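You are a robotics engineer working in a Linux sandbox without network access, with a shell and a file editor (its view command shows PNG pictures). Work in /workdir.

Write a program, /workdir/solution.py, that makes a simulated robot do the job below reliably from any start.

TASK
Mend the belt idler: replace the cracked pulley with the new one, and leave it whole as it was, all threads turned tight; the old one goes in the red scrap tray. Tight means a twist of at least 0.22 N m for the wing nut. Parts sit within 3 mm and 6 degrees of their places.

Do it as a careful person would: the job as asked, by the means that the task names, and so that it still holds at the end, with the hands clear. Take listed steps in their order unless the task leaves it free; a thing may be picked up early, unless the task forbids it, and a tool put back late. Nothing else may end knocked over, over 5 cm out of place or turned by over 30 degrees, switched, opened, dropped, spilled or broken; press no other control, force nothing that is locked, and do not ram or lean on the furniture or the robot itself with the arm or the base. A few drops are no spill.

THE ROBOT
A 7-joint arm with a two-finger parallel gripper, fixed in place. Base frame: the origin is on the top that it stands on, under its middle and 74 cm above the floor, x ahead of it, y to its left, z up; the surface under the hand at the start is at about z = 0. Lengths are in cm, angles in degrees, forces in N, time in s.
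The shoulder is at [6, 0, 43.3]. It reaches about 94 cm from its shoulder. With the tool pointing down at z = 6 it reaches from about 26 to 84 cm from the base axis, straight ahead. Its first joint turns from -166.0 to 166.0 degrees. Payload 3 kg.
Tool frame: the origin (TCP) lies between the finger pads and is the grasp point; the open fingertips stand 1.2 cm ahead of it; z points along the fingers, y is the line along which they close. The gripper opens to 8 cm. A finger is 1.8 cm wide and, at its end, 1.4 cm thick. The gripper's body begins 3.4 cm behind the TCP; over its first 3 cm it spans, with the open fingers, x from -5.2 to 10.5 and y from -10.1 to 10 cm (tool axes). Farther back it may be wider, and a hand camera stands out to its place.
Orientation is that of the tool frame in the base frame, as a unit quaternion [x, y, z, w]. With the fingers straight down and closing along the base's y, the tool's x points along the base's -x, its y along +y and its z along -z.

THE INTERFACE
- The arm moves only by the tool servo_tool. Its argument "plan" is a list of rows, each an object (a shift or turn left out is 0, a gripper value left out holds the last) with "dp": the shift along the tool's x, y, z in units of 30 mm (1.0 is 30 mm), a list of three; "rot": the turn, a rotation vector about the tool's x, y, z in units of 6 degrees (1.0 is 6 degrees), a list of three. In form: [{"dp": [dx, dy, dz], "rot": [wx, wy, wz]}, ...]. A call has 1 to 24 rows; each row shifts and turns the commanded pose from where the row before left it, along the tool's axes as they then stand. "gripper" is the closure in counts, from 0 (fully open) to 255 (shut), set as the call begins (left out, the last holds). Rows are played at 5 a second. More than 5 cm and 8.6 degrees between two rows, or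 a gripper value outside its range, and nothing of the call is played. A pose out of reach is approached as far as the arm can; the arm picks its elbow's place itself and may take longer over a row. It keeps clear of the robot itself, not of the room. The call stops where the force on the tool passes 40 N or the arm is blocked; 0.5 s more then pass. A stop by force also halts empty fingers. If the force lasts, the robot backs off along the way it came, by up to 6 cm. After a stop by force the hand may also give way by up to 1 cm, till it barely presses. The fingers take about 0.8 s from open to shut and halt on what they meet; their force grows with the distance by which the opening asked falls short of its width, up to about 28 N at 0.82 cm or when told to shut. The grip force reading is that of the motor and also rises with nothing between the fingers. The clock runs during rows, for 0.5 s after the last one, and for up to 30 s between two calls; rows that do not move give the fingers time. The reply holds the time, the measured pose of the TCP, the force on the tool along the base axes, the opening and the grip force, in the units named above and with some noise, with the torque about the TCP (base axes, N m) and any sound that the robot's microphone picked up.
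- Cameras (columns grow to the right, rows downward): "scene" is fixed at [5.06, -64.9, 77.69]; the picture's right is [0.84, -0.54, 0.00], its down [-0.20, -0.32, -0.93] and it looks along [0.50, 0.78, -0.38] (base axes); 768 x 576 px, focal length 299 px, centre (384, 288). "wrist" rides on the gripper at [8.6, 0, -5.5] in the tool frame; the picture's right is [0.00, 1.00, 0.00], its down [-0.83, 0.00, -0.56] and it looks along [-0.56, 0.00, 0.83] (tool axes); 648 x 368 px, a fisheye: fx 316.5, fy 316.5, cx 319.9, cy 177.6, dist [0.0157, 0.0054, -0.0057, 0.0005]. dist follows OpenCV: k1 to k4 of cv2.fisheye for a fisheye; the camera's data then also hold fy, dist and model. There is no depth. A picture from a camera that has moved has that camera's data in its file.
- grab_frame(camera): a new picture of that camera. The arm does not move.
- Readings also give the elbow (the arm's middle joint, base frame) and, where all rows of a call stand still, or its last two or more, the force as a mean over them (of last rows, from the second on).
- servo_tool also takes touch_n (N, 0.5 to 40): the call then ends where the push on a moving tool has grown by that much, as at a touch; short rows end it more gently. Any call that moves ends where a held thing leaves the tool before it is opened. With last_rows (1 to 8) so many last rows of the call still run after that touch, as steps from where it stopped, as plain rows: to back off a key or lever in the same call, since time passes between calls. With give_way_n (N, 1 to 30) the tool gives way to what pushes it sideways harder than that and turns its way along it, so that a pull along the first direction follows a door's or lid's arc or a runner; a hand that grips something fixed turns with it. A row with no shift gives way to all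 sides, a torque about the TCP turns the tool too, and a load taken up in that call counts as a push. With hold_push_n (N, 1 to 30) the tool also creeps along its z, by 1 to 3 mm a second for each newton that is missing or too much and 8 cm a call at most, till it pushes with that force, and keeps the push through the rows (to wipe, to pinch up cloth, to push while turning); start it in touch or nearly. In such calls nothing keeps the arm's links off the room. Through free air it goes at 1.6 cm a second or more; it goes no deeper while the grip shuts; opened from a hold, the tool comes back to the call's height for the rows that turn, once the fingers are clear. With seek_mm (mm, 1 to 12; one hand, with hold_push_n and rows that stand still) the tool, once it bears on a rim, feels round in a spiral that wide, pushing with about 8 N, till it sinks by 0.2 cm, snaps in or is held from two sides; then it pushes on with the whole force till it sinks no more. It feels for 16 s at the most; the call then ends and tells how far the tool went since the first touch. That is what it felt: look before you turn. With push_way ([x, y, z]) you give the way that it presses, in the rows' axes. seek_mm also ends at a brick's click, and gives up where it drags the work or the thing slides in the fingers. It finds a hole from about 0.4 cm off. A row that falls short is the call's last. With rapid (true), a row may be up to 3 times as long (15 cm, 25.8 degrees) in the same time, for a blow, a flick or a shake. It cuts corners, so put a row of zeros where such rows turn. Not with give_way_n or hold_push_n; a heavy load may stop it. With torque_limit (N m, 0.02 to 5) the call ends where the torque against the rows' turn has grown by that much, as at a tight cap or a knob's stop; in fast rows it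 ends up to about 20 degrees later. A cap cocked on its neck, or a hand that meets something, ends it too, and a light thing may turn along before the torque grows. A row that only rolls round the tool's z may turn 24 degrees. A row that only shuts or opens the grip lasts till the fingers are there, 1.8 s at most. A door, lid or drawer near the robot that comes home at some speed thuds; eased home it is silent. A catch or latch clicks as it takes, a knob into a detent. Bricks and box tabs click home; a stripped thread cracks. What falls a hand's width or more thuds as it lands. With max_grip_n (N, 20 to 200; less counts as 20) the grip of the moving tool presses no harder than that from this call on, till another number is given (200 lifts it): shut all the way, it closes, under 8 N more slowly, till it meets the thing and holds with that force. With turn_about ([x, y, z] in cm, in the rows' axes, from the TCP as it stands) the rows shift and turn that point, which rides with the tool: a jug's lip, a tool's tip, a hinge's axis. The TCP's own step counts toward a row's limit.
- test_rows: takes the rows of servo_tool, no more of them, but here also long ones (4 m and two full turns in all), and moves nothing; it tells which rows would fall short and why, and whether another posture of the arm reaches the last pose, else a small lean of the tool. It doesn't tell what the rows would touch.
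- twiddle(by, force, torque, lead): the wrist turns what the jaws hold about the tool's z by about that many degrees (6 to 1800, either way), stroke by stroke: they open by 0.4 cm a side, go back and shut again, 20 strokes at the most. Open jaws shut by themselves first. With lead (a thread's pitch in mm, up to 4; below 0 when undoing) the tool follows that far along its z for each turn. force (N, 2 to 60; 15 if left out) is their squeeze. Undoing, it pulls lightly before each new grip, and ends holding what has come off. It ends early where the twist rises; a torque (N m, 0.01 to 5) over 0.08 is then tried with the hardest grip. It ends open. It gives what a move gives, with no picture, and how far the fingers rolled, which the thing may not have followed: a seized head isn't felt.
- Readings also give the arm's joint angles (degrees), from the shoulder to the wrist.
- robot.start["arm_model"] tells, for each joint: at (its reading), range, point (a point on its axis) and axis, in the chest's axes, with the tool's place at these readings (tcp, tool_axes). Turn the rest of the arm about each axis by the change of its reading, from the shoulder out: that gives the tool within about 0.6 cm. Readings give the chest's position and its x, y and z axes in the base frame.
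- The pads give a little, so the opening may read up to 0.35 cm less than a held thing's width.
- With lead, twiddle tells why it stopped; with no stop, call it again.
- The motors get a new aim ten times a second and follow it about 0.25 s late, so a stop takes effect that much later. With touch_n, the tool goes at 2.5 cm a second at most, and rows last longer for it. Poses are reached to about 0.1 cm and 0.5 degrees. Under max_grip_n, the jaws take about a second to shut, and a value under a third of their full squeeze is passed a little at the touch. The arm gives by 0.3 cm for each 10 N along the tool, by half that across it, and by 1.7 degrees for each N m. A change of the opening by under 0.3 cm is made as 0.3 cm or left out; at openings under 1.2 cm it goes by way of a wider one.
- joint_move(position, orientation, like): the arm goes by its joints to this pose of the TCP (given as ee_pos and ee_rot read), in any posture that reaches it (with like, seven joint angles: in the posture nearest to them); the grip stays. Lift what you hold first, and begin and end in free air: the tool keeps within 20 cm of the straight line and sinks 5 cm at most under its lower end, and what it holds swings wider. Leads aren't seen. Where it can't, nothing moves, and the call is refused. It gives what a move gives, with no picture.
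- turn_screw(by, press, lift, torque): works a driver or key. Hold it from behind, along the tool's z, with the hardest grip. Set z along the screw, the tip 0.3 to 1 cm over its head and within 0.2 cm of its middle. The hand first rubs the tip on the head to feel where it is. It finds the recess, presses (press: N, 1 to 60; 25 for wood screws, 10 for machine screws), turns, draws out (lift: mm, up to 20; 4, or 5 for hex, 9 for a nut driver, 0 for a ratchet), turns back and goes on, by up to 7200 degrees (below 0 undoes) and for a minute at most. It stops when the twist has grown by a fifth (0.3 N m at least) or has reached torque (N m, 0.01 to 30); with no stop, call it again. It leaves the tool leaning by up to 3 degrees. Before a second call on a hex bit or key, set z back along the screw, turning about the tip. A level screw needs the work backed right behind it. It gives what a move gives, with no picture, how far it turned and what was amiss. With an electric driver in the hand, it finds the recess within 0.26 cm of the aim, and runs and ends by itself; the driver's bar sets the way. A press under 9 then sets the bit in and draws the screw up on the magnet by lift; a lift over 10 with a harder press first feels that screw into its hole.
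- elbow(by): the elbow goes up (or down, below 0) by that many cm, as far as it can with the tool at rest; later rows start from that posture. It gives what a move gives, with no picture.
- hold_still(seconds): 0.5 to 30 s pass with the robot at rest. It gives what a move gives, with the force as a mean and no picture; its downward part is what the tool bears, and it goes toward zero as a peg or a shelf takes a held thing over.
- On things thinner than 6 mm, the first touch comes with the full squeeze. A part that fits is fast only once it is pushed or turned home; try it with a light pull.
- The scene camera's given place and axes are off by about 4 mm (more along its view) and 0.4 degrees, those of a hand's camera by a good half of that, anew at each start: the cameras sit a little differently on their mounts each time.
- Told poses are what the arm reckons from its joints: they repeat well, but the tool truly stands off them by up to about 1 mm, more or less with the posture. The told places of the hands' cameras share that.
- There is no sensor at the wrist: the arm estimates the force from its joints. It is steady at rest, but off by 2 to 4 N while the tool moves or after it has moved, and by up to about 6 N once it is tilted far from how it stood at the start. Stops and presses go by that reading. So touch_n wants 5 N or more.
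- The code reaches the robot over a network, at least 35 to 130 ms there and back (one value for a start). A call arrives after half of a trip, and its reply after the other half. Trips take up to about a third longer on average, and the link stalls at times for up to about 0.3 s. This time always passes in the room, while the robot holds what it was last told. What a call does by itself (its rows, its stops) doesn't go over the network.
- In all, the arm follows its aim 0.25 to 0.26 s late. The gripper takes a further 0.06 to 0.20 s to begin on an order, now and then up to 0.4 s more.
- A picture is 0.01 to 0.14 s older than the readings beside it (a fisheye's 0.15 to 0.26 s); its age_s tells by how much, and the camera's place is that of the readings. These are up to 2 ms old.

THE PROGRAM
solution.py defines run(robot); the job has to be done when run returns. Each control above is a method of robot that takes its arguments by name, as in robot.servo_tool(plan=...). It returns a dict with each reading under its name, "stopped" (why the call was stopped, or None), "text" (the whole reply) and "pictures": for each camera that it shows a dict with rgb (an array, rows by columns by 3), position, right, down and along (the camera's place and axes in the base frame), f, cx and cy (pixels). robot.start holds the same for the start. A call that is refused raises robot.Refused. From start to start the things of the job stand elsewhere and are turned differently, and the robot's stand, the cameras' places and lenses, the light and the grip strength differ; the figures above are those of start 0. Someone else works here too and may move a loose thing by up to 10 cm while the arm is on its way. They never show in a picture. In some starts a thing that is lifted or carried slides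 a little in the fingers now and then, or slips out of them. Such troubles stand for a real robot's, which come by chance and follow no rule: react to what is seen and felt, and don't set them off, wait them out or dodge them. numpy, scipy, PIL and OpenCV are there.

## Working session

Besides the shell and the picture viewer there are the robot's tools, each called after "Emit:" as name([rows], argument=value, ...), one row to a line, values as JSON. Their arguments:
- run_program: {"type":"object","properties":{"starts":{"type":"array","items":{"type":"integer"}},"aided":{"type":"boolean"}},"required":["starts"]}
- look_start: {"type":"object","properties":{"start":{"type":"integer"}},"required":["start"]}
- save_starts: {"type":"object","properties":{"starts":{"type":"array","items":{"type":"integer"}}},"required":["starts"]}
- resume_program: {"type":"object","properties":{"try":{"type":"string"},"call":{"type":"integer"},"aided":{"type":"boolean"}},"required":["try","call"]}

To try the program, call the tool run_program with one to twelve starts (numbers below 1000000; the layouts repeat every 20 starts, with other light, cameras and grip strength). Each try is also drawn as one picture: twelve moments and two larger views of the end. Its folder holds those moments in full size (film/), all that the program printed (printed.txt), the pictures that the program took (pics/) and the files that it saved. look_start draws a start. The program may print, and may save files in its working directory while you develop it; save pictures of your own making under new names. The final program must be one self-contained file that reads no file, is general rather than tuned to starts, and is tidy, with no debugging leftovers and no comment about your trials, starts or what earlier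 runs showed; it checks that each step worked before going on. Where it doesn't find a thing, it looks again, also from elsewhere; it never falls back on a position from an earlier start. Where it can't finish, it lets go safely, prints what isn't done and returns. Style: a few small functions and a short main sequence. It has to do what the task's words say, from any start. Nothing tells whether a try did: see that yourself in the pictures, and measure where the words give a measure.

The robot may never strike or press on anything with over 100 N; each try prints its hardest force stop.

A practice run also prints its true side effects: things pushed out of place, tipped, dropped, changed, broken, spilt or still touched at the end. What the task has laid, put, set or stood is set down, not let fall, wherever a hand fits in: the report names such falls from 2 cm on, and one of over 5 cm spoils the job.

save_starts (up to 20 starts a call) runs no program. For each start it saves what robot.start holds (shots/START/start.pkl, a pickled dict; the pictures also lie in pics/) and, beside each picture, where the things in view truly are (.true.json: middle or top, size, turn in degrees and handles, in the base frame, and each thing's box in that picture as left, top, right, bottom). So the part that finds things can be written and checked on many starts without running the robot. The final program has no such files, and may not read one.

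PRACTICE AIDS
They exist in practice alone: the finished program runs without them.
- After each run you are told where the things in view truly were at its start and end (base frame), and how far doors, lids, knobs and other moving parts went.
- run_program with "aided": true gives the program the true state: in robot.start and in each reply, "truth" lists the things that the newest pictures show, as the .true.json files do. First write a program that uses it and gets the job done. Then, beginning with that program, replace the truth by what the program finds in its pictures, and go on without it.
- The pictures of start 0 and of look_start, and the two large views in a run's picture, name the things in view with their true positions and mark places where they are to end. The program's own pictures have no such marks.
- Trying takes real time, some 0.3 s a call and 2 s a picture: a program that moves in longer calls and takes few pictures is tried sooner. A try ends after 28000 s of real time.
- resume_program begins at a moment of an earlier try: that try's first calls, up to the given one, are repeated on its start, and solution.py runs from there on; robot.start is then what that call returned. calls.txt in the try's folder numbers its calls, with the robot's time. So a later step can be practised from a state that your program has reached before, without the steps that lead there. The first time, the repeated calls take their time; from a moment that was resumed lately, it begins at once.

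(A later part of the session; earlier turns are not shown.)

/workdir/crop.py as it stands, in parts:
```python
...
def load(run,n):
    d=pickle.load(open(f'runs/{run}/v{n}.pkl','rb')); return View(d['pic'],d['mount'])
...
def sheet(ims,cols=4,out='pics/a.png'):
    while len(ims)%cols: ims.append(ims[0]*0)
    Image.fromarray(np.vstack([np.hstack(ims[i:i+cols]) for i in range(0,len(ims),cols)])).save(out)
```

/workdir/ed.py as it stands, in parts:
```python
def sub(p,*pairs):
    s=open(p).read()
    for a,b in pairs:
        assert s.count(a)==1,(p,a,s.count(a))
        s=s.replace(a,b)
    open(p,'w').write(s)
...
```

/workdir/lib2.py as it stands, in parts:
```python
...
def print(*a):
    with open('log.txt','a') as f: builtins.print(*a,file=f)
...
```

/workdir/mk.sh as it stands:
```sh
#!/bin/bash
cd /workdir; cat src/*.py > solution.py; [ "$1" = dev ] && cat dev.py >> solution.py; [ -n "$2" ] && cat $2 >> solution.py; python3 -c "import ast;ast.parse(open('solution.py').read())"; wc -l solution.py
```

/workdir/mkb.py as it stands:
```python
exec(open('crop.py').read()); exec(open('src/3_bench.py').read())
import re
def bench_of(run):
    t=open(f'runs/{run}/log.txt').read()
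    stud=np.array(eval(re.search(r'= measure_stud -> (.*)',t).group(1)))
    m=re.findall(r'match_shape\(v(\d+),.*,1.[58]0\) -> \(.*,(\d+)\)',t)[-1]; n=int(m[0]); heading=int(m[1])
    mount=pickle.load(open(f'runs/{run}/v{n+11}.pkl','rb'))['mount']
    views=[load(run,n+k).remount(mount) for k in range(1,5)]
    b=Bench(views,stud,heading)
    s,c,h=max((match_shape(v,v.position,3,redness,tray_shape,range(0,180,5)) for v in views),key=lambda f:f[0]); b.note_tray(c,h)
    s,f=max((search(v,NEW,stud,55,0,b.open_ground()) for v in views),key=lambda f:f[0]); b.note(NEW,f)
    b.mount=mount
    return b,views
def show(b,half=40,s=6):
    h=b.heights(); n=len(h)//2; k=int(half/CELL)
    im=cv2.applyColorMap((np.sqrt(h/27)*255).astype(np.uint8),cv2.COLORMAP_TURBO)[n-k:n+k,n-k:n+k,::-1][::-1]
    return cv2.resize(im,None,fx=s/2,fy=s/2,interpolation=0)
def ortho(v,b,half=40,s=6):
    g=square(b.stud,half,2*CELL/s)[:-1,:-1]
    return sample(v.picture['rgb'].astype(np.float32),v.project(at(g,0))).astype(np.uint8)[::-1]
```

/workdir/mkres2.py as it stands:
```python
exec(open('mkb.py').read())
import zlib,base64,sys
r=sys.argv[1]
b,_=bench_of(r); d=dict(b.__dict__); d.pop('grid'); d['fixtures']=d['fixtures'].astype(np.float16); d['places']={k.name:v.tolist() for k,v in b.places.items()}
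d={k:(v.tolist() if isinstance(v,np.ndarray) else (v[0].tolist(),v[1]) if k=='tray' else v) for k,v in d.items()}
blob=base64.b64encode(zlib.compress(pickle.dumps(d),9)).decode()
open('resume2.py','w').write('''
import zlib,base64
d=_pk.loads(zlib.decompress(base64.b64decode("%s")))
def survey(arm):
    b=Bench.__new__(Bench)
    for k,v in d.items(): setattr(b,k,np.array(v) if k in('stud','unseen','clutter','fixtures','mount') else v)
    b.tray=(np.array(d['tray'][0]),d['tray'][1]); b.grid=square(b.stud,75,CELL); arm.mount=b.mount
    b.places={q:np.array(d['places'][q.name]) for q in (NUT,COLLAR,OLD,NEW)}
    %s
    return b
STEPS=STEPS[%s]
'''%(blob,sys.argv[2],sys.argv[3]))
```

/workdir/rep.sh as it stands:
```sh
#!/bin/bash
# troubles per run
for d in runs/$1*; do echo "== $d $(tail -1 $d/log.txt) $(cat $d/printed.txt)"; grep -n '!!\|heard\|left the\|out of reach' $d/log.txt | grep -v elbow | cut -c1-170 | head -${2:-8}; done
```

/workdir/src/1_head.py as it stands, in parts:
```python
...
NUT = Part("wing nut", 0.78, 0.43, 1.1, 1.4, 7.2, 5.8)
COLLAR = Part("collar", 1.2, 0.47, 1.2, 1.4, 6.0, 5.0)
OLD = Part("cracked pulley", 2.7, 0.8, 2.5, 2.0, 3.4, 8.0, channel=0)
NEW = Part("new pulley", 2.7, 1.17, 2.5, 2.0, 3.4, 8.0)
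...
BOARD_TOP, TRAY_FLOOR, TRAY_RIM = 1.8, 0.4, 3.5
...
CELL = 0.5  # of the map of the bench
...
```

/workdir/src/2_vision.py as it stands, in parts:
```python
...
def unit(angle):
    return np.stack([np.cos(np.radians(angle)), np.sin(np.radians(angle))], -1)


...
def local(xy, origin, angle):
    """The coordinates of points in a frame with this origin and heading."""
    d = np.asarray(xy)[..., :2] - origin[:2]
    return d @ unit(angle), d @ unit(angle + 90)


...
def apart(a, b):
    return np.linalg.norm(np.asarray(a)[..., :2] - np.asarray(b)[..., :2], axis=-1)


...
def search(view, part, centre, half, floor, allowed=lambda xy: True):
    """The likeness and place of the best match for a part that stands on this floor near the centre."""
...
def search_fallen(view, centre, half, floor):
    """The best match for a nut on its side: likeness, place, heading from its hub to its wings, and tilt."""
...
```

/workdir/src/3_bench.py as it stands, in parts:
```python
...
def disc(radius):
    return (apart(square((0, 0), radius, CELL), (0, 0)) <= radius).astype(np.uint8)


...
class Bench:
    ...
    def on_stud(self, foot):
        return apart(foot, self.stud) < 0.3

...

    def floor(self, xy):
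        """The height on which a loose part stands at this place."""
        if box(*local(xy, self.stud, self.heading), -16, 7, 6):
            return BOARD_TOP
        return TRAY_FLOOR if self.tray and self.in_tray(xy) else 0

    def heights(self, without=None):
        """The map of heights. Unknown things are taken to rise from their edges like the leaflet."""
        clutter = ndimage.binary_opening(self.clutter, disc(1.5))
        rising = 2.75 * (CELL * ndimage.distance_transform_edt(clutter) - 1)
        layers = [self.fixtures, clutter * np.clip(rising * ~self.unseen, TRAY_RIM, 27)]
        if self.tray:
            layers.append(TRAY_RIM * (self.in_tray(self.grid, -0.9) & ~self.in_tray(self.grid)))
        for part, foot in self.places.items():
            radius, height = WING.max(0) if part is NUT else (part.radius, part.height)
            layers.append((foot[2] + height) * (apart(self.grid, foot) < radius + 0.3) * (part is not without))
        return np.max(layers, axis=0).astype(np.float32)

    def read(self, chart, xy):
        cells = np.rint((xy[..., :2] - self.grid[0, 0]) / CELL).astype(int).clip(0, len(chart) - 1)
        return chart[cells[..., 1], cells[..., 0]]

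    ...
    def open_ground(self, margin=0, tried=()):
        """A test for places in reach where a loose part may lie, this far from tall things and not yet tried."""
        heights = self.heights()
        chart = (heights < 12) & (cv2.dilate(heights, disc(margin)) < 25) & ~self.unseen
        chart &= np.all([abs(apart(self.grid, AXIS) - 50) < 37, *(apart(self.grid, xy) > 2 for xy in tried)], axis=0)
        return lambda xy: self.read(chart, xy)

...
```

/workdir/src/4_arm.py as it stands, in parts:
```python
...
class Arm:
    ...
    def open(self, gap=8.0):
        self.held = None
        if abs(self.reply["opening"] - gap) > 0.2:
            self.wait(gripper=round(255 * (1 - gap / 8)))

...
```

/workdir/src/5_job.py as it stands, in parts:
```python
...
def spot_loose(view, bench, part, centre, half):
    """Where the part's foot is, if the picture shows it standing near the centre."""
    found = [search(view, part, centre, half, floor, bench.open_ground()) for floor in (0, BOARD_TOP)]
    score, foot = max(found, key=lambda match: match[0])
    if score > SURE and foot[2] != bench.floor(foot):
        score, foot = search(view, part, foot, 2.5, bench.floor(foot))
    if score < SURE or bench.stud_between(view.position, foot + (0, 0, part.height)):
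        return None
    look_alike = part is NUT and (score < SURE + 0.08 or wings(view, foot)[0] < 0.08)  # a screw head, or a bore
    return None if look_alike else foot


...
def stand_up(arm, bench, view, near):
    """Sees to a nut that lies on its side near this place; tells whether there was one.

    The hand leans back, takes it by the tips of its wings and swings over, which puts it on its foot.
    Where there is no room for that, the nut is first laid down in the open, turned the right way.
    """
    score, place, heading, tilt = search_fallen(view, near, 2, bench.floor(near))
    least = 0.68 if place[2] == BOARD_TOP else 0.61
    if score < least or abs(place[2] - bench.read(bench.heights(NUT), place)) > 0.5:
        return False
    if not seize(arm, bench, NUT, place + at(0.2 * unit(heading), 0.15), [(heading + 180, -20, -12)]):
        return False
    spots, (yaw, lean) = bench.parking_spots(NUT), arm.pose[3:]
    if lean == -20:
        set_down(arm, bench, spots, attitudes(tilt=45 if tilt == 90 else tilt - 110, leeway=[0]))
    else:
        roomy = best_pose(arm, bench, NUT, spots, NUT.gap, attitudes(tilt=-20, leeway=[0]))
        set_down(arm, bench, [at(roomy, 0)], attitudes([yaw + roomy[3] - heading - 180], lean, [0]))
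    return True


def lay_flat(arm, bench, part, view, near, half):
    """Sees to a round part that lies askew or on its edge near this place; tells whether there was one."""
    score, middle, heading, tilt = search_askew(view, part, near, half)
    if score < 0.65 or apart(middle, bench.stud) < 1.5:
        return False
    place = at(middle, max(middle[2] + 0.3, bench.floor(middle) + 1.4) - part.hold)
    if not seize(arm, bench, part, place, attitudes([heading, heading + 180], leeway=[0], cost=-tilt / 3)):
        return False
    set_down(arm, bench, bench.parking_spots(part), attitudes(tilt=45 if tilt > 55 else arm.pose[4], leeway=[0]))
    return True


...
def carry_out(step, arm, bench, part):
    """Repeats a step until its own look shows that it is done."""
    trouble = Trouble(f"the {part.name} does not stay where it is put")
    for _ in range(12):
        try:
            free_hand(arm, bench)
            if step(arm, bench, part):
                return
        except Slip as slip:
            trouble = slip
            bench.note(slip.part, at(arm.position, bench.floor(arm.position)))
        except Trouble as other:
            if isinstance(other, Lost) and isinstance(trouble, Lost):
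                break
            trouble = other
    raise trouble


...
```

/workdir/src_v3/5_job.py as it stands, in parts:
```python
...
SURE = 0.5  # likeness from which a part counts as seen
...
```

```bash
cd /workdir && cp -r src src_v4 && python3 - <<'E'
from ed import *
sub('src/3_bench.py',
('''        """The map of heights. Unknown things are taken to rise from their edges like the leaflet."""
        clutter = ndimage.binary_opening(self.clutter, disc(1.5))
        rising = 2.75 * (CELL * ndimage.distance_transform_edt(clutter) - 1)
''','''        """The map of heights. Unknown things are taken to lean back like the leaflet behind the board."""
        clutter = ndimage.binary_opening(self.clutter, disc(1.5))
        in_front = [self.read(clutter, self.grid - shift * unit(self.heading + 90)) for shift in range(11)]
        depth = np.cumprod(in_front, axis=0).sum(0) * (local(self.grid, self.stud, self.heading)[1] > 12)
        rising = 2.75 * (np.maximum(depth - 0.5, CELL * ndimage.distance_transform_edt(clutter)) - 1)
'''),
('''    def floor(self, xy):
        """The height on which a loose part stands at this place."""
''','''    def floor(self, xy, part):
        """The height on which a loose part stands at this place."""
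        pulley = any(self.on_stud(foot) for other, foot in self.places.items() if other in (OLD, NEW))
        if pulley and part in (NUT, COLLAR) and apart(xy, self.stud) < NEW.radius:
            return NEW.seat + NEW.height
'''))
sub('src/5_job.py',
('''    found = [search(view, part, centre, half, floor, bench.open_ground()) for floor in (0, BOARD_TOP)]
    score, foot = max(found, key=lambda match: match[0])
    if score > SURE and foot[2] != bench.floor(foot):
        score, foot = search(view, part, foot, 2.5, bench.floor(foot))
''','''    found = [search(view, part, centre, half, floor, bench.open_ground()) for floor in (0, BOARD_TOP)]
    if apart(centre, bench.stud) < 6:
        found.append(search(view, part, bench.stud, NEW.radius, bench.floor(bench.stud, part)))
    score, foot = max(found, key=lambda match: match[0])
    if score > SURE and foot[2] != bench.floor(foot, part):
        score, foot = search(view, part, foot, 2.5, bench.floor(foot, part))
'''),
('search_fallen(view, near, 2, bench.floor(near))','search_fallen(view, near, 2, bench.floor(near, NUT))'),
('bench.floor(middle) + 1.4','bench.floor(middle, part) + 1.4'),
('bench.floor(arm.position))','bench.floor(arm.position, slip.part))'))
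E
grep -n "floor(" src/*.py
cat > t32.py <<'E'
exec(open('mkb.py').read())
import glob
ims=[]
for r in ['052_start147']+[d[5:] for d in sorted(glob.glob('runs/04[23]_*'))][:14]:
    b,views=bench_of(r); ims.append(show(b,50,3))
sheet(ims,5)
E
python3 t32.py
```

```text
src/3_bench.py:68:    def floor(self, xy, part):
src/5_job.py:105:        found.append(search(view, part, bench.stud, NEW.radius, bench.floor(bench.stud, part)))
src/5_job.py:107:    if score > SURE and foot[2] != bench.floor(foot, part):
src/5_job.py:108:        score, foot = search(view, part, foot, 2.5, bench.floor(foot, part))
src/5_job.py:263:    score, place, heading, tilt = search_fallen(view, near, 2, bench.floor(near, NUT))
src/5_job.py:283:    place = at(middle, max(middle[2] + 0.3, bench.floor(middle, part) + 1.4) - part.hold)
src/5_job.py:474:            bench.note(slip.part, at(arm.position, bench.floor(arm.position, slip.part)))
```

View /workdir/pics/a.png

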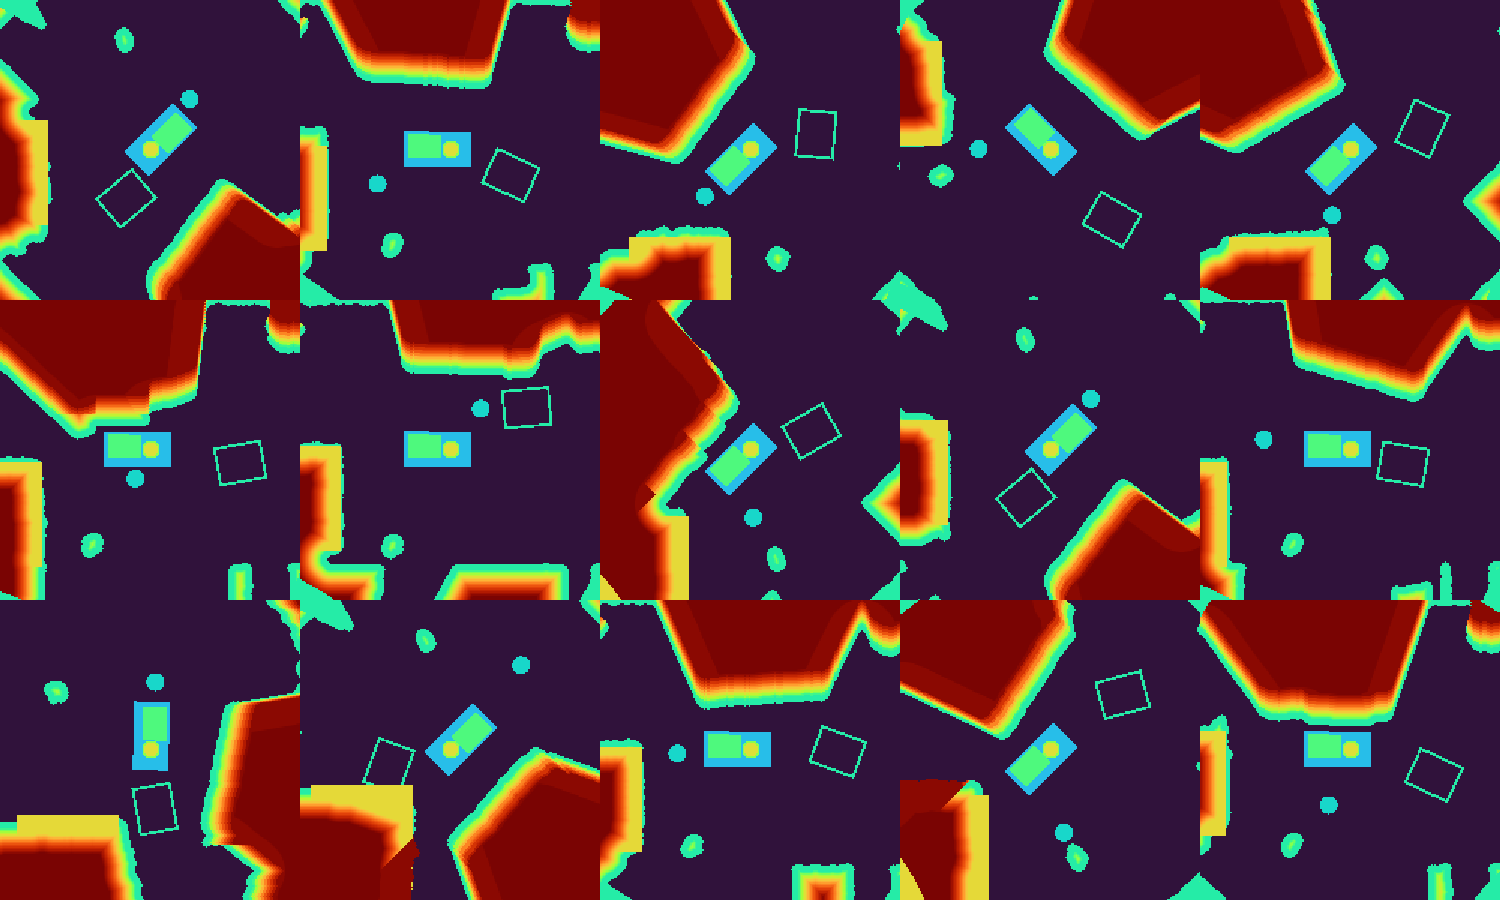

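```bash
cd /workdir && sed -n 286,294p runs/052_start140/calls.txt | cut -c1-160; python3 mkres2.py 052_start140 "b.note(OLD,np.array([77.5,11.8,.4])); b.note(NEW,at(b.stud,3.4)); b.note(NUT,np.array([56.08,9.58,0])); b.note(COLLAR,np.array([56.55,21.02,5.9]))" 4:5 && bash mk.sh dev resume2.py
```

```text
286 416.3 s servo_tool
287 417.0 s servo_tool
288 418.6 s servo_tool
289 420.4 s servo_tool
290 421.5 s servo_tool
291 423.0 s servo_tool
292 423.8 s servo_tool
293 425.1 s servo_tool
294 425.9 s servo_tool
1199 solution.py
```

Emit:
resume_program(try="052_start140", call=291)

```text
start 140: the program ran to its end; ended at 468 s after 37 calls; force stops 0; side effects: none; picture: runs/053_start140/film.png
truly, at the start (base frame, cm): new pulley middle [32.0, 9.5, 1.3], turned -173.0 degrees; spacer collar middle [56.5, 21.0, 6.6], turned 0.0 degrees; wing nut middle [56.5, 21.0, 8.4], turned 0.0 degrees; cracked pulley middle [56.5, 21.0, 4.7], turned 0.0 degrees; red scrap tray top [76.4, 12.1, 0.4], turned -24.0 degrees; ribbon reel middle [37.0, -11.0, 0.9], turned -9.0 degrees
truly, at the end (base frame, cm):
```

```bash
cd /workdir && cat runs/053_start140/log.txt | cut -c1-170
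```

```text
> find(collar) #0
 = spot_on_stud(v1,collar) -> None
 = search(v1,collar,[56.55, 21.02, 5.9],14,0) -> (0.55,[63.73, 23.01, 0.0])
 = search(v1,collar,[56.55, 21.02, 5.9],14,1.80) -> (0.58,[62.04, 22.83, 1.8])
 = search(v1,collar,[56.52, 20.99],2.70,5.90) -> (0.84,[58.24, 22.4, 5.9])
= find -> ([58.24, 22.4, 5.9],v1)
> pick_up(collar,[58.24, 22.4, 5.9],v1) #5
 = best_pose(collar,([58.24, 22.4, 5.9]),5.00,((0,0,0.00))) -> [58.24, 22.4, 7.3, 30.0, -15.0]
 = search(v2,collar,[58.24, 22.4, 5.9],1.50,5.90) -> (0.71,[58.27, 22.38, 5.9])
 . servo {'gripper': 255} t 444.2 [58.32, 22.39, 7.36] F [0.4, -0.7, 1.1] T 0.0 op 2.29 j3 2.9  []
> put_on_stud() #19
 . servo {'touch_n': 7} t 458.7 [56.52, 20.92, 7.47] F [-0.4, 1.5, 0.7] T -0.08 op 2.29 j3 -10.0  ['stopped in row 3: the force on the tool changed by as much a']
> find(collar) #30
 = spot_on_stud(v3,collar) -> [56.52, 20.99, 6.08]
= find -> ([56.52, 20.99, 6.08],v3)
END 467.6 [ 0.21 -0.08  0.16  0.04  0.18  0.08]
```

```bash
cd /workdir && bash mk.sh dev
```

```text
1188 solution.py
```

Emit:
run_program(starts=[200,201,202,203,204,205,206,207,208,209])

```text
start 200: the program ran to its end; ended at 676 s after 435 calls; force stops 0; side effects: none; picture: runs/054_start200/film.png
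truly, at the start (base frame, cm): new pulley middle [32.0, 9.5, 1.3], turned -173.0 degrees; spacer collar middle [56.5, 21.0, 6.6], turned 0.0 degrees; wing nut middle [56.5, 21.0, 8.4], turned 0.0 degrees; cracked pulley middle [56.5, 21.0, 4.7], turned 0.0 degrees; red scrap tray top [76.4, 12.1, 0.4], turned -24.0 degrees; ribbon reel middle [37.0, -11.0, 0.9], turned -9.0 degrees
truly, at the end (base frame, cm): new pulley middle [56.5, 21.0, 4.7], turned 98.0 degrees; spacer collar middle [56.5, 21.0, 6.6], turned -1.0 degrees; wing nut middle [56.5, 21.0, 8.4], turned 133.0 degrees; cracked pulley middle [76.7, 12.2, 1.7], turned 30.0 degrees; red scrap tray top [76.4, 12.1, 0.4], turned -24.0 degrees; scrap tray middle [76.4, 12.1, 1.8], turned -24.0 degrees

start 201: the program ran to its end; ended at 916 s after 591 calls; force stops 0; side effects: none; picture: runs/054_start201/film.png
truly, at the start (base frame, cm): new pulley middle [6.2, 35.8, 1.3], turned -36.0 degrees; spacer collar middle [21.6, 51.3, 6.6], turned 45.0 degrees; wing nut middle [21.6, 51.3, 8.4], turned 45.0 degrees; cracked pulley middle [21.6, 51.3, 4.7], turned 45.0 degrees; red scrap tray top [43.2, 56.2, 0.4], turned 85.0 degrees; ribbon reel middle [30.4, 14.8, 0.9], turned 36.0 degrees
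truly, at the end (base frame, cm): new pulley middle [21.5, 51.3, 4.7], turned 131.0 degrees; spacer collar middle [21.6, 51.3, 6.6], turned 45.0 degrees; wing nut middle [21.6, 51.3, 8.4], turned -117.0 degrees; cracked pulley middle [43.5, 56.1, 1.7], turned 25.0 degrees; red scrap tray top [43.2, 56.2, 0.4], turned 85.0 degrees; scrap tray middle [43.2, 56.2, 1.8], turned 85.0 degrees; leaflet middle [1.8, 69.8, 13.3], turned 54.0 degrees

start 202: the program ran to its end; ended at 660 s after 426 calls; force stops 0; side effects: none; picture: runs/054_start202/film.png
truly, at the start (base frame, cm): new pulley middle [27.3, -14.5, 1.3], turned 133.0 degrees; spacer collar middle [51.3, -14.5, 6.6], turned -45.0 degrees; wing nut middle [51.3, -14.5, 8.4], turned -45.0 degrees; cracked pulley middle [51.3, -14.5, 4.7], turned -45.0 degrees; red scrap tray top [71.8, -38.4, 0.4], turned -29.0 degrees; ribbon reel middle [14.9, -23.3, 0.9], turned -54.0 degrees
truly, at the end (base frame, cm): new pulley middle [51.3, -14.5, 4.7], turned -47.0 degrees; spacer collar middle [51.3, -14.5, 6.6], turned -45.0 degrees; wing nut middle [51.3, -14.5, 8.4], turned -38.0 degrees; cracked pulley middle [71.6, -38.5, 1.7], turned -90.0 degrees; red scrap tray top [71.8, -38.4, 0.4], turned -29.0 degrees; scrap tray middle [71.8, -38.4, 1.8], turned -29.0 degrees

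start 203: the program ran to its end; ended at 675 s after 424 calls; force stops 0; side effects: none; picture: runs/054_start203/film.png
truly, at the start (base frame, cm): new pulley middle [15.5, 29.0, 1.3], turned 85.0 degrees; spacer collar middle [21.6, 51.3, 6.6], turned 45.0 degrees; wing nut middle [21.6, 51.3, 8.4], turned 45.0 degrees; cracked pulley middle [21.6, 51.3, 4.7], turned 45.0 degrees; red scrap tray top [45.4, 58.0, 0.4], turned 68.0 degrees; leaflet middle [-4.1, 69.6, 13.3], turned 30.0 degrees
truly, at the end (base frame, cm): new pulley middle [21.6, 51.3, 4.7], turned -110.0 degrees; spacer collar middle [21.6, 51.2, 6.6], turned 135.0 degrees; wing nut middle [21.6, 51.3, 8.4], turned 178.0 degrees; cracked pulley middle [45.4, 58.1, 1.7], turned 15.0 degrees; red scrap tray top [45.4, 58.0, 0.4], turned 68.0 degrees; scrap tray middle [45.4, 58.0, 1.8], turned 68.0 degrees

start 204: the program ran to its end; ended at 690 s after 420 calls; force stops 0; side effects: none; picture: runs/054_start204/film.png
truly, at the start (base frame, cm): new pulley middle [46.3, 16.3, 1.3], turned -78.0 degrees; spacer collar middle [51.5, 26.0, 6.6], turned 0.0 degrees; wing nut middle [51.5, 26.0, 8.4], turned 0.0 degrees; cracked pulley middle [51.5, 26.0, 4.7], turned 0.0 degrees; red scrap tray top [81.6, 21.5, 0.4], turned 11.0 degrees; leaflet middle [43.0, 46.4, 13.3], turned 19.0 degrees; oil can middle [-3.0, 67.0, 7.9], turned 12.0 degrees
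truly, at the end (base frame, cm): new pulley middle [51.6, 26.0, 4.7], turned -167.0 degrees; spacer collar middle [51.6, 26.0, 6.6], turned -1.0 degrees; wing nut middle [51.5, 26.0, 8.4], turned -44.0 degrees; cracked pulley middle [81.8, 20.4, 1.7], turned 75.0 degrees; red scrap tray top [81.6, 21.5, 0.4], turned 11.0 degrees; scrap tray middle [81.6, 21.5, 1.8], turned 11.0 degrees

start 205: the program ran to its end; ended at 814 s after 511 calls; force stops 0; side effects: none; picture: runs/054_start205/film.png
truly, at the start (base frame, cm): new pulley middle [61.6, 34.7, 1.3], turned 173.0 degrees; spacer collar middle [51.5, 21.0, 6.6], turned 0.0 degrees; wing nut middle [51.5, 21.0, 8.4], turned 0.0 degrees; cracked pulley middle [51.5, 21.0, 4.7], turned 0.0 degrees; red scrap tray top [77.4, 35.0, 0.4], turned 7.0 degrees; oil can middle [-3.0, 62.0, 7.9], turned 12.0 degrees; leaflet middle [57.7, 57.4, 13.3], turned -2.0 degrees
truly, at the end (base frame, cm): new pulley middle [51.5, 21.1, 4.7], turned -13.0 degrees; spacer collar middle [51.6, 21.0, 6.6], turned 9.0 degrees; wing nut middle [51.5, 21.0, 8.4], turned 148.0 degrees; cracked pulley middle [77.0, 34.3, 1.7], turned 75.0 degrees; red scrap tray top [77.4, 35.0, 0.4], turned 7.0 degrees; scrap tray middle [77.4, 35.0, 1.8], turned 7.0 degrees; leaflet middle [57.7, 57.4, 13.3], turned -2.0 degrees; drum glide middle [96.7, 63.8, 1.2], turned 10.0 degrees; drum glide middle [102.0, 60.0, 1.2], turned 60.0 degrees; glide bin middle [102.0, 62.0, 2.3], turned 0.0 degrees

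start 206: the program ran to its end; ended at 647 s after 409 calls; force stops 0; side effects: none; picture: runs/054_start206/film.png
truly, at the start (base frame, cm): new pulley middle [37.0, 21.7, 1.3], turned 167.0 degrees; spacer collar middle [35.7, 44.2, 6.6], turned 45.0 degrees; wing nut middle [35.7, 44.2, 8.4], turned 45.0 degrees; cracked pulley middle [35.7, 44.2, 4.7], turned 45.0 degrees; red scrap tray top [56.0, 50.7, 0.4], turned 29.0 degrees; ribbon reel middle [44.5, 7.8, 0.9], turned 36.0 degrees
truly, at the end (base frame, cm): new pulley middle [35.7, 44.2, 4.7], turned 62.0 degrees; spacer collar middle [35.7, 44.2, 6.6], turned 44.0 degrees; wing nut middle [35.7, 44.2, 8.4], turned -126.0 degrees; cracked pulley middle [56.0, 50.7, 1.7], turned 90.0 degrees; red scrap tray top [56.0, 50.7, 0.4], turned 29.0 degrees; scrap tray middle [56.0, 50.7, 1.8], turned 29.0 degrees

start 207: the program ran to its end; ended at 648 s after 429 calls; force stops 0; side effects: none; picture: runs/054_start207/film.png
truly, at the start (base frame, cm): new pulley middle [62.0, 29.3, 1.3], turned -2.0 degrees; spacer collar middle [49.1, 12.4, 6.6], turned -135.0 degrees; wing nut middle [49.1, 12.4, 8.4], turned -135.0 degrees; cracked pulley middle [49.1, 12.4, 4.7], turned -135.0 degrees; red scrap tray top [40.4, -4.0, 0.4], turned -141.0 degrees; ribbon reel middle [40.3, 48.8, 0.9], turned -144.0 degrees
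truly, at the end (base frame, cm): new pulley middle [49.2, 12.4, 4.7], turned -17.0 degrees; spacer collar middle [49.2, 12.4, 6.6], turned -150.0 degrees; wing nut middle [49.1, 12.4, 8.4], turned 6.0 degrees; cracked pulley middle [40.8, -4.2, 1.7], turned -90.0 degrees; red scrap tray top [40.4, -4.0, 0.4], turned -141.0 degrees; scrap tray middle [40.4, -4.0, 1.8], turned -141.0 degrees; leaflet middle [68.2, -20.5, 13.3], turned -127.0 degrees

start 208: the program ran to its end; ended at 647 s after 421 calls; force stops 0; side effects: none; picture: runs/054_start208/film.png
truly, at the start (base frame, cm): new pulley middle [27.6, 29.3, 1.3], turned 176.0 degrees; spacer collar middle [56.5, 26.0, 6.6], turned 0.0 degrees; wing nut middle [56.5, 26.0, 8.4], turned 0.0 degrees; cracked pulley middle [56.5, 26.0, 4.7], turned 0.0 degrees; red scrap tray top [74.0, 20.8, 0.4], turned -8.0 degrees; ribbon reel middle [37.0, -6.0, 0.9], turned -9.0 degrees
truly, at the end (base frame, cm): new pulley middle [56.5, 26.0, 4.7], turned 131.0 degrees; spacer collar middle [56.5, 26.0, 6.6], turned -46.0 degrees; wing nut middle [56.5, 26.0, 8.4], turned -32.0 degrees; cracked pulley middle [74.5, 20.8, 1.7], turned 45.0 degrees; red scrap tray top [74.0, 20.8, 0.4], turned -8.0 degrees; scrap tray middle [74.0, 20.8, 1.8], turned -8.0 degrees; leaflet middle [61.4, 58.2, 13.3], turned -17.0 degrees

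start 209: the program ran to its end; ended at 671 s after 421 calls; force stops 0; side effects: none; picture: runs/054_start209/film.png
truly, at the start (base frame, cm): new pulley middle [51.2, 62.1, 1.3], turned -63.0 degrees; spacer collar middle [27.9, 33.6, 6.6], turned -135.0 degrees; wing nut middle [27.9, 33.6, 8.4], turned -135.0 degrees; cracked pulley middle [27.9, 33.6, 4.7], turned -135.0 degrees; red scrap tray top [7.0, 27.9, 0.4], turned -109.0 degrees; leaflet middle [49.0, 12.1, 13.3], turned -132.0 degrees; scrap tray middle [7.0, 27.9, 1.8], turned -109.0 degrees
truly, at the end (base frame, cm): new pulley middle [27.9, 33.6, 4.7], turned -138.0 degrees; spacer collar middle [28.0, 33.7, 6.6], turned -136.0 degrees; wing nut middle [27.9, 33.6, 8.4], turned -169.0 degrees; cracked pulley middle [7.9, 30.1, 1.7], turned 107.0 degrees; red scrap tray top [7.0, 27.9, 0.4], turned -109.0 degrees; scrap tray middle [7.0, 27.9, 1.8], turned -109.0 degrees
```

```bash
cd /workdir && bash rep.sh 054 14; for d in runs/054*; do echo $d $(grep -B2 "draw_tight -> True" $d/log.txt | grep -o "T [-0-9.]*" | tr '\n' ' '); done
```

```text
== runs/054_start200 END 676.2 [ 0.1   0.05  0.12 -0.04 -0.08 -0.07] 
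== runs/054_start201 END 915.9 [ 0.03  0.09  0.15 -0.07  0.03  0.01] 
142: !! put_on_stud Trouble the wing nut does not go on the stud
145: !! set_down Trouble the hand did not get there (it fell short)
164: . servo {} t 521.2 [29.07, 42.3, 6.1] F [-1.2, 1.6, -1.2] T -0.05 op 0.0 j3 -8.3  ['stopped in row 5: the held thing left the tool; the commande']
165: !! put_on_stud Slip the wing nut slipped out of the fingers
225: !! find Trouble the wing nut keeps falling over
237:   . servo {} t 699.5 [26.53, 39.25, 6.1] F [-2.4, 3.6, -0.4] T 0.21 op 0.99 j3 -19.2  ['stopped in row 24: the held thing left the tool; the command']
238:   !! set_down Slip the wing nut slipped out of the fingers
239:  !! stand_up Slip the wing nut slipped out of the fingers
240: !! find Slip the wing nut slipped out of the fingers
== runs/054_start202 END 659.7 [ 0.27  0.1   0.06 -0.03  0.13  0.07] 
== runs/054_start203 END 675.1 [ 0.18 -0.14 -0.18 -0.04  0.03 -0.02] 
== runs/054_start204 END 689.9 [ 0.06  0.04  0.18 -0.05  0.11  0.05] 
== runs/054_start205 END 813.7 [ 0.16 -0.05  0.7  -0.06 -0.04 -0.06] 
142: . servo {} t 462.6 [63.9, 20.45, 6.12] F [-0.3, 1.1, -1.9] T 0.16 op 0.0 j3 3.9  ['stopped in row 5: the held thing left the tool; the commande']
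143: !! put_on_stud Slip the wing nut slipped out of the fingers
171:   !! best_pose Trouble the place of the wing nut is out of reach
172:   !! set_down Trouble the place of the wing nut is out of reach
173:  !! stand_up Trouble the place of the wing nut is out of reach
174: !! find Trouble the place of the wing nut is out of reach
192: !! find Trouble the wing nut keeps falling over
== runs/054_start206 END 647.1 [ 0.15  0.1  -0.02  0.01  0.1   0.05] 
== runs/054_start207 END 647.7 [ 0.24  0.11  0.45 -0.12 -0.   -0.07] 
== runs/054_start208 END 646.8 [-0.2   0.    0.45 -0.1  -0.04 -0.02] 
118: !! pick_up Trouble the collar has moved
== runs/054_start209 END 671.0 [ 0.51  0.08  0.13 -0.03 -0.16 -0.15] 
runs/054_start200 T 0.75 T 1.11
runs/054_start201 T 0.66 T 0.68
runs/054_start202 T 0.61 T 0.61
runs/054_start203 T 0.72 T 0.7
runs/054_start204 T 0.7 T 0.74
runs/054_start205 T 0.68 T 0.62
runs/054_start206 T 0.57 T 0.57
runs/054_start207 T 0.81 T 0.85
runs/054_start208 T 0.69 T 0.77
runs/054_start209 T 0.71 T 0.72
```

Emit:
run_program(starts=[210,211,212,213,214,215,216,217,218,219])

```text
start 210: the program ran to its end; ended at 674 s after 420 calls; force stops 0; side effects: none; picture: runs/055_start210/film.png
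truly, at the start (base frame, cm): new pulley middle [27.1, 19.7, 1.3], turned 153.0 degrees; spacer collar middle [51.5, 21.0, 6.6], turned 0.0 degrees; wing nut middle [51.5, 21.0, 8.4], turned 0.0 degrees; cracked pulley middle [51.5, 21.0, 4.7], turned 0.0 degrees; red scrap tray top [80.9, 20.0, 0.4], turned -19.0 degrees; leaflet middle [54.7, 47.4, 13.3], turned 4.0 degrees
truly, at the end (base frame, cm): new pulley middle [51.6, 21.0, 4.7], turned -45.0 degrees; spacer collar middle [51.6, 21.1, 6.6], turned -1.0 degrees; wing nut middle [51.5, 21.0, 8.4], turned 13.0 degrees; cracked pulley middle [79.8, 19.3, 1.7], turned 75.0 degrees; red scrap tray top [80.9, 20.0, 0.4], turned -19.0 degrees; scrap tray middle [80.9, 20.0, 1.8], turned -19.0 degrees; leaflet middle [54.7, 47.4, 13.3], turned 4.0 degrees

start 211: the program ran to its end; ended at 683 s after 434 calls; force stops 0; side effects: none; picture: runs/055_start211/film.png
truly, at the start (base frame, cm): new pulley middle [40.1, 9.5, 1.3], turned -177.0 degrees; spacer collar middle [35.7, 37.1, 6.6], turned 45.0 degrees; wing nut middle [35.7, 37.1, 8.4], turned 45.0 degrees; cracked pulley middle [35.7, 37.1, 4.7], turned 45.0 degrees; red scrap tray top [60.3, 55.3, 0.4], turned 15.0 degrees; ribbon reel middle [44.5, 0.7, 0.9], turned 36.0 degrees; scrap tray middle [60.3, 55.3, 1.8], turned 15.0 degrees
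truly, at the end (base frame, cm): new pulley middle [35.7, 37.2, 4.7], turned -87.0 degrees; spacer collar middle [35.7, 37.0, 6.6], turned -166.0 degrees; wing nut middle [35.7, 37.1, 8.4], turned 10.0 degrees; cracked pulley middle [59.3, 55.6, 1.7], turned 75.0 degrees; red scrap tray top [60.3, 55.3, 0.4], turned 15.0 degrees; scrap tray middle [60.3, 55.3, 1.8], turned 15.0 degrees; leaflet middle [23.2, 63.9, 13.3], turned 58.0 degrees

start 212: the program ran to its end; ended at 691 s after 439 calls; force stops 0; side effects: none; picture: runs/055_start212/film.png
truly, at the start (base frame, cm): new pulley middle [49.1, -2.3, 1.3], turned -1.0 degrees; spacer collar middle [56.5, 16.0, 6.6], turned 0.0 degrees; wing nut middle [56.5, 16.0, 8.4], turned 0.0 degrees; cracked pulley middle [56.5, 16.0, 4.7], turned 0.0 degrees; red scrap tray top [84.6, 7.3, 0.4], turned -22.0 degrees; ribbon reel middle [37.0, -16.0, 0.9], turned -9.0 degrees
truly, at the end (base frame, cm): new pulley middle [56.5, 16.0, 4.7], turned -89.0 degrees; spacer collar middle [56.6, 16.0, 6.6], turned -1.0 degrees; wing nut middle [56.5, 16.0, 8.4], turned 12.0 degrees; cracked pulley middle [84.3, 7.5, 1.7], turned 45.0 degrees; red scrap tray top [84.6, 7.3, 0.4], turned -22.0 degrees; scrap tray middle [84.6, 7.3, 1.8], turned -22.0 degrees

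start 213: the program ran to its end; ended at 684 s after 413 calls; force stops 0; side effects: none; picture: runs/055_start213/film.png
truly, at the start (base frame, cm): new pulley middle [57.2, 10.1, 1.3], turned 137.0 degrees; spacer collar middle [56.5, 26.0, 6.6], turned 0.0 degrees; wing nut middle [56.5, 26.0, 8.4], turned 0.0 degrees; cracked pulley middle [56.5, 26.0, 4.7], turned 0.0 degrees; red scrap tray top [85.3, 19.8, 0.4], turned -27.0 degrees; leaflet middle [53.7, 62.6, 13.3], turned -5.0 degrees
truly, at the end (base frame, cm): new pulley middle [56.5, 26.1, 4.7], turned -13.0 degrees; spacer collar middle [56.5, 26.1, 6.6], turned -17.0 degrees; wing nut middle [56.5, 26.0, 8.4], turned -34.0 degrees; cracked pulley middle [84.4, 19.9, 1.7], turned 30.0 degrees; red scrap tray top [85.3, 19.8, 0.4], turned -27.0 degrees; scrap tray middle [85.3, 19.8, 1.8], turned -27.0 degrees

start 214: the program ran to its end; ended at 33 s after 36 calls; force stops 0; side effects: none; picture: runs/055_start214/film.png
truly, at the start (base frame, cm): new pulley middle [3.0, 42.9, 1.3], turned 84.0 degrees; spacer collar middle [21.6, 58.3, 6.6], turned 45.0 degrees; wing nut middle [21.6, 58.3, 8.4], turned 45.0 degrees; cracked pulley middle [21.6, 58.3, 4.7], turned 45.0 degrees; red scrap tray top [35.9, 73.5, 0.4], turned 80.0 degrees; oil can middle [-46.0, 48.8, 7.9], turned 57.0 degrees
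truly, at the end (base frame, cm): new pulley middle [3.0, 42.9, 1.3], turned 84.0 degrees; spacer collar middle [21.6, 58.3, 6.6], turned 45.0 degrees; wing nut middle [21.6, 58.3, 8.4], turned 45.0 degrees; cracked pulley middle [21.6, 58.3, 4.7], turned 45.0 degrees; red scrap tray top [35.9, 73.5, 0.4], turned 80.0 degrees; v-shaped letter middle [-38.3, -18.5, 4.1], turned 45.0 degrees
Stopped: the robot refused a move (it found no way there; nothing moved). Not done: take off the wing nut; take off the collar; put the cracked pulley in the scrap tray; fit the new pulley; fit the collar; fit and tighten the wing nut; check that the cracked pulley is still in the tray.

start 215: the program ran to its end; ended at 653 s after 422 calls; force stops 0; side effects: none; picture: runs/055_start215/film.png
truly, at the start (base frame, cm): new pulley middle [57.7, 30.4, 1.3], turned -73.0 degrees; spacer collar middle [56.5, 21.0, 6.6], turned 0.0 degrees; wing nut middle [56.5, 21.0, 8.4], turned 0.0 degrees; cracked pulley middle [56.5, 21.0, 4.7], turned 0.0 degrees; red scrap tray top [78.5, 14.0, 0.4], turned 1.0 degrees; ribbon reel middle [37.0, -11.0, 0.9], turned -9.0 degrees; scrap tray middle [78.5, 14.0, 1.8], turned 1.0 degrees
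truly, at the end (base frame, cm): new pulley middle [56.5, 21.0, 4.7], turned -164.0 degrees; spacer collar middle [56.6, 21.0, 6.6], turned -1.0 degrees; wing nut middle [56.5, 21.0, 8.4], turned 145.0 degrees; cracked pulley middle [78.3, 14.2, 1.7], turned 60.0 degrees; red scrap tray top [78.5, 14.0, 0.4], turned 1.0 degrees; scrap tray middle [78.5, 14.0, 1.8], turned 1.0 degrees; leaflet middle [51.5, 48.2, 13.3], turned 7.0 degrees

start 216: the program ran to its end; ended at 704 s after 437 calls; force stops 0; side effects: none; picture: runs/055_start216/film.png
truly, at the start (base frame, cm): new pulley middle [28.7, -2.9, 1.3], turned 19.0 degrees; spacer collar middle [54.8, -18.0, 6.6], turned -45.0 degrees; wing nut middle [54.8, -18.0, 8.4], turned -45.0 degrees; cracked pulley middle [54.8, -18.0, 4.7], turned -45.0 degrees; red scrap tray top [68.8, -33.9, 0.4], turned -65.0 degrees; ribbon reel middle [18.4, -26.9, 0.9], turned -54.0 degrees; scrap tray middle [68.8, -33.9, 1.8], turned -65.0 degrees
truly, at the end (base frame, cm): new pulley middle [54.8, -18.0, 4.7], turned 62.0 degrees; spacer collar middle [54.8, -18.1, 6.6], turned -45.0 degrees; wing nut middle [54.8, -18.0, 8.4], turned -77.0 degrees; cracked pulley middle [69.1, -33.8, 1.7], turned 0.0 degrees; red scrap tray top [68.8, -33.9, 0.4], turned -65.0 degrees; scrap tray middle [68.8, -33.9, 1.8], turned -65.0 degrees; leaflet middle [69.8, 4.2, 13.3], turned -24.0 degrees

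start 217: the program ran to its end; ended at 688 s after 427 calls; force stops 0; side effects: none; picture: runs/055_start217/film.png
truly, at the start (base frame, cm): new pulley middle [36.6, 23.0, 1.3], turned 49.0 degrees; spacer collar middle [35.7, 44.2, 6.6], turned 45.0 degrees; wing nut middle [35.7, 44.2, 8.4], turned 45.0 degrees; cracked pulley middle [35.7, 44.2, 4.7], turned 45.0 degrees; red scrap tray top [59.6, 55.3, 0.4], turned 84.0 degrees; ribbon reel middle [44.5, 7.8, 0.9], turned 36.0 degrees
truly, at the end (base frame, cm): new pulley middle [35.7, 44.2, 4.7], turned -54.0 degrees; spacer collar middle [35.7, 44.2, 6.6], turned 45.0 degrees; wing nut middle [35.7, 44.2, 8.4], turned 57.0 degrees; cracked pulley middle [59.5, 55.1, 1.7], turned 30.0 degrees; red scrap tray top [59.6, 55.3, 0.4], turned 84.0 degrees; scrap tray middle [59.6, 55.3, 1.8], turned 84.0 degrees

start 218: the program ran to its end; ended at 622 s after 405 calls; force stops 0; side effects: none; picture: runs/055_start218/film.png
truly, at the start (base frame, cm): new pulley middle [33.8, 18.1, 1.3], turned -169.0 degrees; spacer collar middle [56.5, 26.0, 6.6], turned 0.0 degrees; wing nut middle [56.5, 26.0, 8.4], turned 0.0 degrees; cracked pulley middle [56.5, 26.0, 4.7], turned 0.0 degrees; red scrap tray top [76.4, 23.1, 0.4], turned 39.0 degrees
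truly, at the end (base frame, cm): new pulley middle [56.5, 26.0, 4.7], turned 116.0 degrees; spacer collar middle [56.5, 26.1, 6.6], turned -30.0 degrees; wing nut middle [56.5, 26.0, 8.4], turned 12.0 degrees; cracked pulley middle [76.6, 23.1, 1.7], turned -15.0 degrees; red scrap tray top [76.4, 23.1, 0.4], turned 39.0 degrees; scrap tray middle [76.4, 23.1, 1.8], turned 39.0 degrees; leaflet middle [57.2, 54.4, 13.3], turned -14.0 degrees

start 219: the program ran to its end; ended at 633 s after 417 calls; force stops 0; side effects: none; picture: runs/055_start219/film.png
truly, at the start (base frame, cm): new pulley middle [27.1, 66.1, 1.3], turned 53.0 degrees; spacer collar middle [26.0, 43.5, 6.6], turned -90.0 degrees; wing nut middle [26.0, 43.5, 8.4], turned -90.0 degrees; cracked pulley middle [26.0, 43.5, 4.7], turned -90.0 degrees; red scrap tray top [26.8, 23.4, 0.4], turned -78.0 degrees; ribbon reel middle [-6.0, 63.0, 0.9], turned -99.0 degrees
truly, at the end (base frame, cm): new pulley middle [26.0, 43.6, 4.7], turned 22.0 degrees; spacer collar middle [26.0, 43.6, 6.6], turned -91.0 degrees; wing nut middle [26.0, 43.5, 8.4], turned 103.0 degrees; cracked pulley middle [27.0, 23.3, 1.7], turned -15.0 degrees; red scrap tray top [26.8, 23.4, 0.4], turned -78.0 degrees; scrap tray middle [26.8, 23.4, 1.8], turned -78.0 degrees; leaflet middle [57.0, 35.5, 13.3], turned -101.0 degrees
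```

```bash
cd /workdir && cat runs/055_start214/log.txt | cut -c1-200; bash rep.sh 055 14; python3 - <<'E'
import pickle,glob
for f in glob.glob('shots/14/start.pkl'):
    d=pickle.load(open(f,'rb')); print(d['ee_pos'],d['ee_rot'],d['joint angles']); print(d['arm_model'])
E
```

```text
> survey() #0
 . joint {} t 4.8 [-36.7, 22.6, 43.39] F [-1.6, -0.2, -1.2] T -0.19 op 7.99 j3 24.1 [135.4, -8.3, 24.1, 127.6, -22.4, 67.7, -66.6] []
 = match_shape(v1,[-33.55, 27.19, 51.96],1.80) -> (0.22,[-67.95, 16.79],230)
 . joint {} t 8.7 [-42.19, 2.5, 43.35] F [-1.1, 0.2, -1.6] T -0.06 op 7.99 j3 39.3 [144.5, -9.9, 39.3, 127.8, -20.0, 66.9, -68.6] []
 = match_shape(v2,[-41.35, 7.93, 51.96],1.80) -> (0.29,[-45.35, -23.27],15)
 . joint {} t 13.4 [-39.76, 4.86, 43.33] F [-0.2, 0.1, -1.2] T -0.04 op 7.99 j3 18.9 [157.8, -25.2, 18.9, 150.1, -11.6, 33.9, -135.7] []
 = match_shape(v3,[-44.03, 8.31, 51.95],1.80) -> (0.40,[-72.43, -26.89],310)
 !! survey Trouble the robot refused a move (it found no way there; nothing moved)
> survey() #21
 . joint {} t 17.6 [-42.37, -0.37, 43.32] F [-0.7, 1.3, -0.7] T -0.12 op 7.99 j3 71.3 [89.7, -81.0, 71.3, 124.3, 50.8, 86.5, -122.7] []
 = match_shape(v4,[-41.78, 5.11, 51.97],1.80) -> (0.29,[-43.38, -18.89],30)
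 . joint {} t 22.0 [-40.02, 2.12, 43.36] F [-1.5, -0.8, -1.4] T 0.0 op 7.99 j3 24.0 [156.3, -25.9, 24.0, 150.1, -7.5, 33.5, -138.5] []
 = match_shape(v5,[-44.5, 5.36, 51.99],1.80) -> (0.41,[-72.1, -27.44],310)
 !! survey Trouble the robot refused a move (it found no way there; nothing moved)
> survey() #28
 . joint {} t 26.4 [-42.23, -3.22, 43.33] F [-1.0, 1.7, -2.1] T -0.19 op 7.99 j3 71.1 [93.0, -81.8, 71.1, 124.3, 51.2, 86.9, -123.1] []
 = match_shape(v6,[-41.97, 2.25, 51.96],1.80) -> (0.28,[-45.57, -22.55],260)
 . joint {} t 30.2 [-39.97, -0.61, 43.41] F [0.0, 1.1, -1.7] T 0.13 op 7.99 j3 67.0 [110.1, -66.4, 67.0, 145.2, 60.9, 58.0, -186.3] []
 = match_shape(v7,[-44.65, 2.31, 52.0],1.80) -> (0.40,[-72.25, -27.29],310)
 !! survey Trouble the robot refused a move (it found no way there; nothing moved)
END 32.6 [0. 0. 0. 0. 0. 0.]
== runs/055_start210 END 674.0 [ 0.18 -0.08  0.59 -0.05  0.12  0.05] 
106: . servo {} t 374.6 [33.99, 19.95, 7.72] F [-2.4, 0.9, -1.3] T 0.01 op 0.02 j3 -6.8  ['stopped in row 8: the held thing left the tool; the commande']
107: !! put_on_stud Slip the new pulley slipped out of the fingers
== runs/055_start211 END 683.2 [-0.12 -0.11 -0.03  0.06 -0.09 -0.03] 
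== runs/055_start212 END 691.2 [-0.13  0.16  0.06 -0.02  0.01  0.03] 
109: !! pick_up Trouble the new pulley has moved
== runs/055_start213 END 683.5 [ 0.13 -0.34  0.65 -0.03  0.09  0.02] 
== runs/055_start214 END 32.6 [0. 0. 0. 0. 0. 0.] Stopped: the robot refused a move (it found no way there; nothing moved). Not done: take off the wing nut; take off the collar; put the cracked pulley in the scrap tray; fit the new pulley; fit the collar; fit and tighten the wing nut; check that the cracked pulley is still in the tray.
8: !! survey Trouble the robot refused a move (it found no way there; nothing moved)
14: !! survey Trouble the robot refused a move (it found no way there; nothing moved)
20: !! survey Trouble the robot refused a move (it found no way there; nothing moved)
== runs/055_start215 END 653.4 [ 0.01  0.08 -0.07 -0.03  0.11  0.08] 
== runs/055_start216 END 704.4 [ 0.08  0.21 -0.37  0.03  0.   -0.01] 
107: . servo {'touch_n': 7} t 387.5 [28.69, -2.88, 2.52] F [-0.6, 0.8, 0.2] T -0.09 op 7.98 j3 -2.3  ['out of reach, approached as far as the arm can: row 20 (row ']
== runs/055_start217 END 687.5 [ 0.35 -0.2   0.92  0.02  0.19  0.07] 
104: !! pick_up Trouble the new pulley has moved
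== runs/055_start218 END 621.5 [-0.08  0.1   0.09 -0.04  0.04  0.04] 
== runs/055_start219 END 633.2 [ 0.27  0.09  0.12 -0.01  0.07  0.02] 
[5.03, 46.97, 32.84] [0.0, 1.0, 0.0, -0.001] [61.3, -5.4, 29.9, 140.8, 4.0, 44.0, 88.2]
{'at': [61.3, -5.43, 29.93, 140.8, 4.03, 43.95, 88.17], 'range': [[-164.0, 164.0], [-99.0, 99.0], [-164.0, 164.0], [6.0, 174.0], [-164.0, 164.0], [-33.0, 179.0], [-209.0, 119.0]], 'point': [[6.0, 0.0, 0.0], [6.0, 0.0, 0.0], [4.56, -2.62, 31.46], [4.37, 5.6, 32.14], [4.77, 38.19, 10.22], [4.77, 38.19, 10.22], [5.03, 46.99, -0.47]], 'axis': [[0.0, 0.0, 1.0], [-0.8771, 0.4802, 0.0], [-0.0455, -0.0831, 0.9955], [-0.9987, -0.0195, -0.0472], [0.0205, 0.6941, -0.7196], [-0.9995, 0.0311, 0.0015], [-0.0015, 0.0005, -1.0]], 'slides': [False, False, False, False, False, False, False], 'tcp': [5.01, 46.99, -10.47], 'tool_axes': [[-1.0, -0.0009, 0.0015], [-0.0009, 1.0, 0.0005], [-0.0015, 0.0005, -1.0]]}
```

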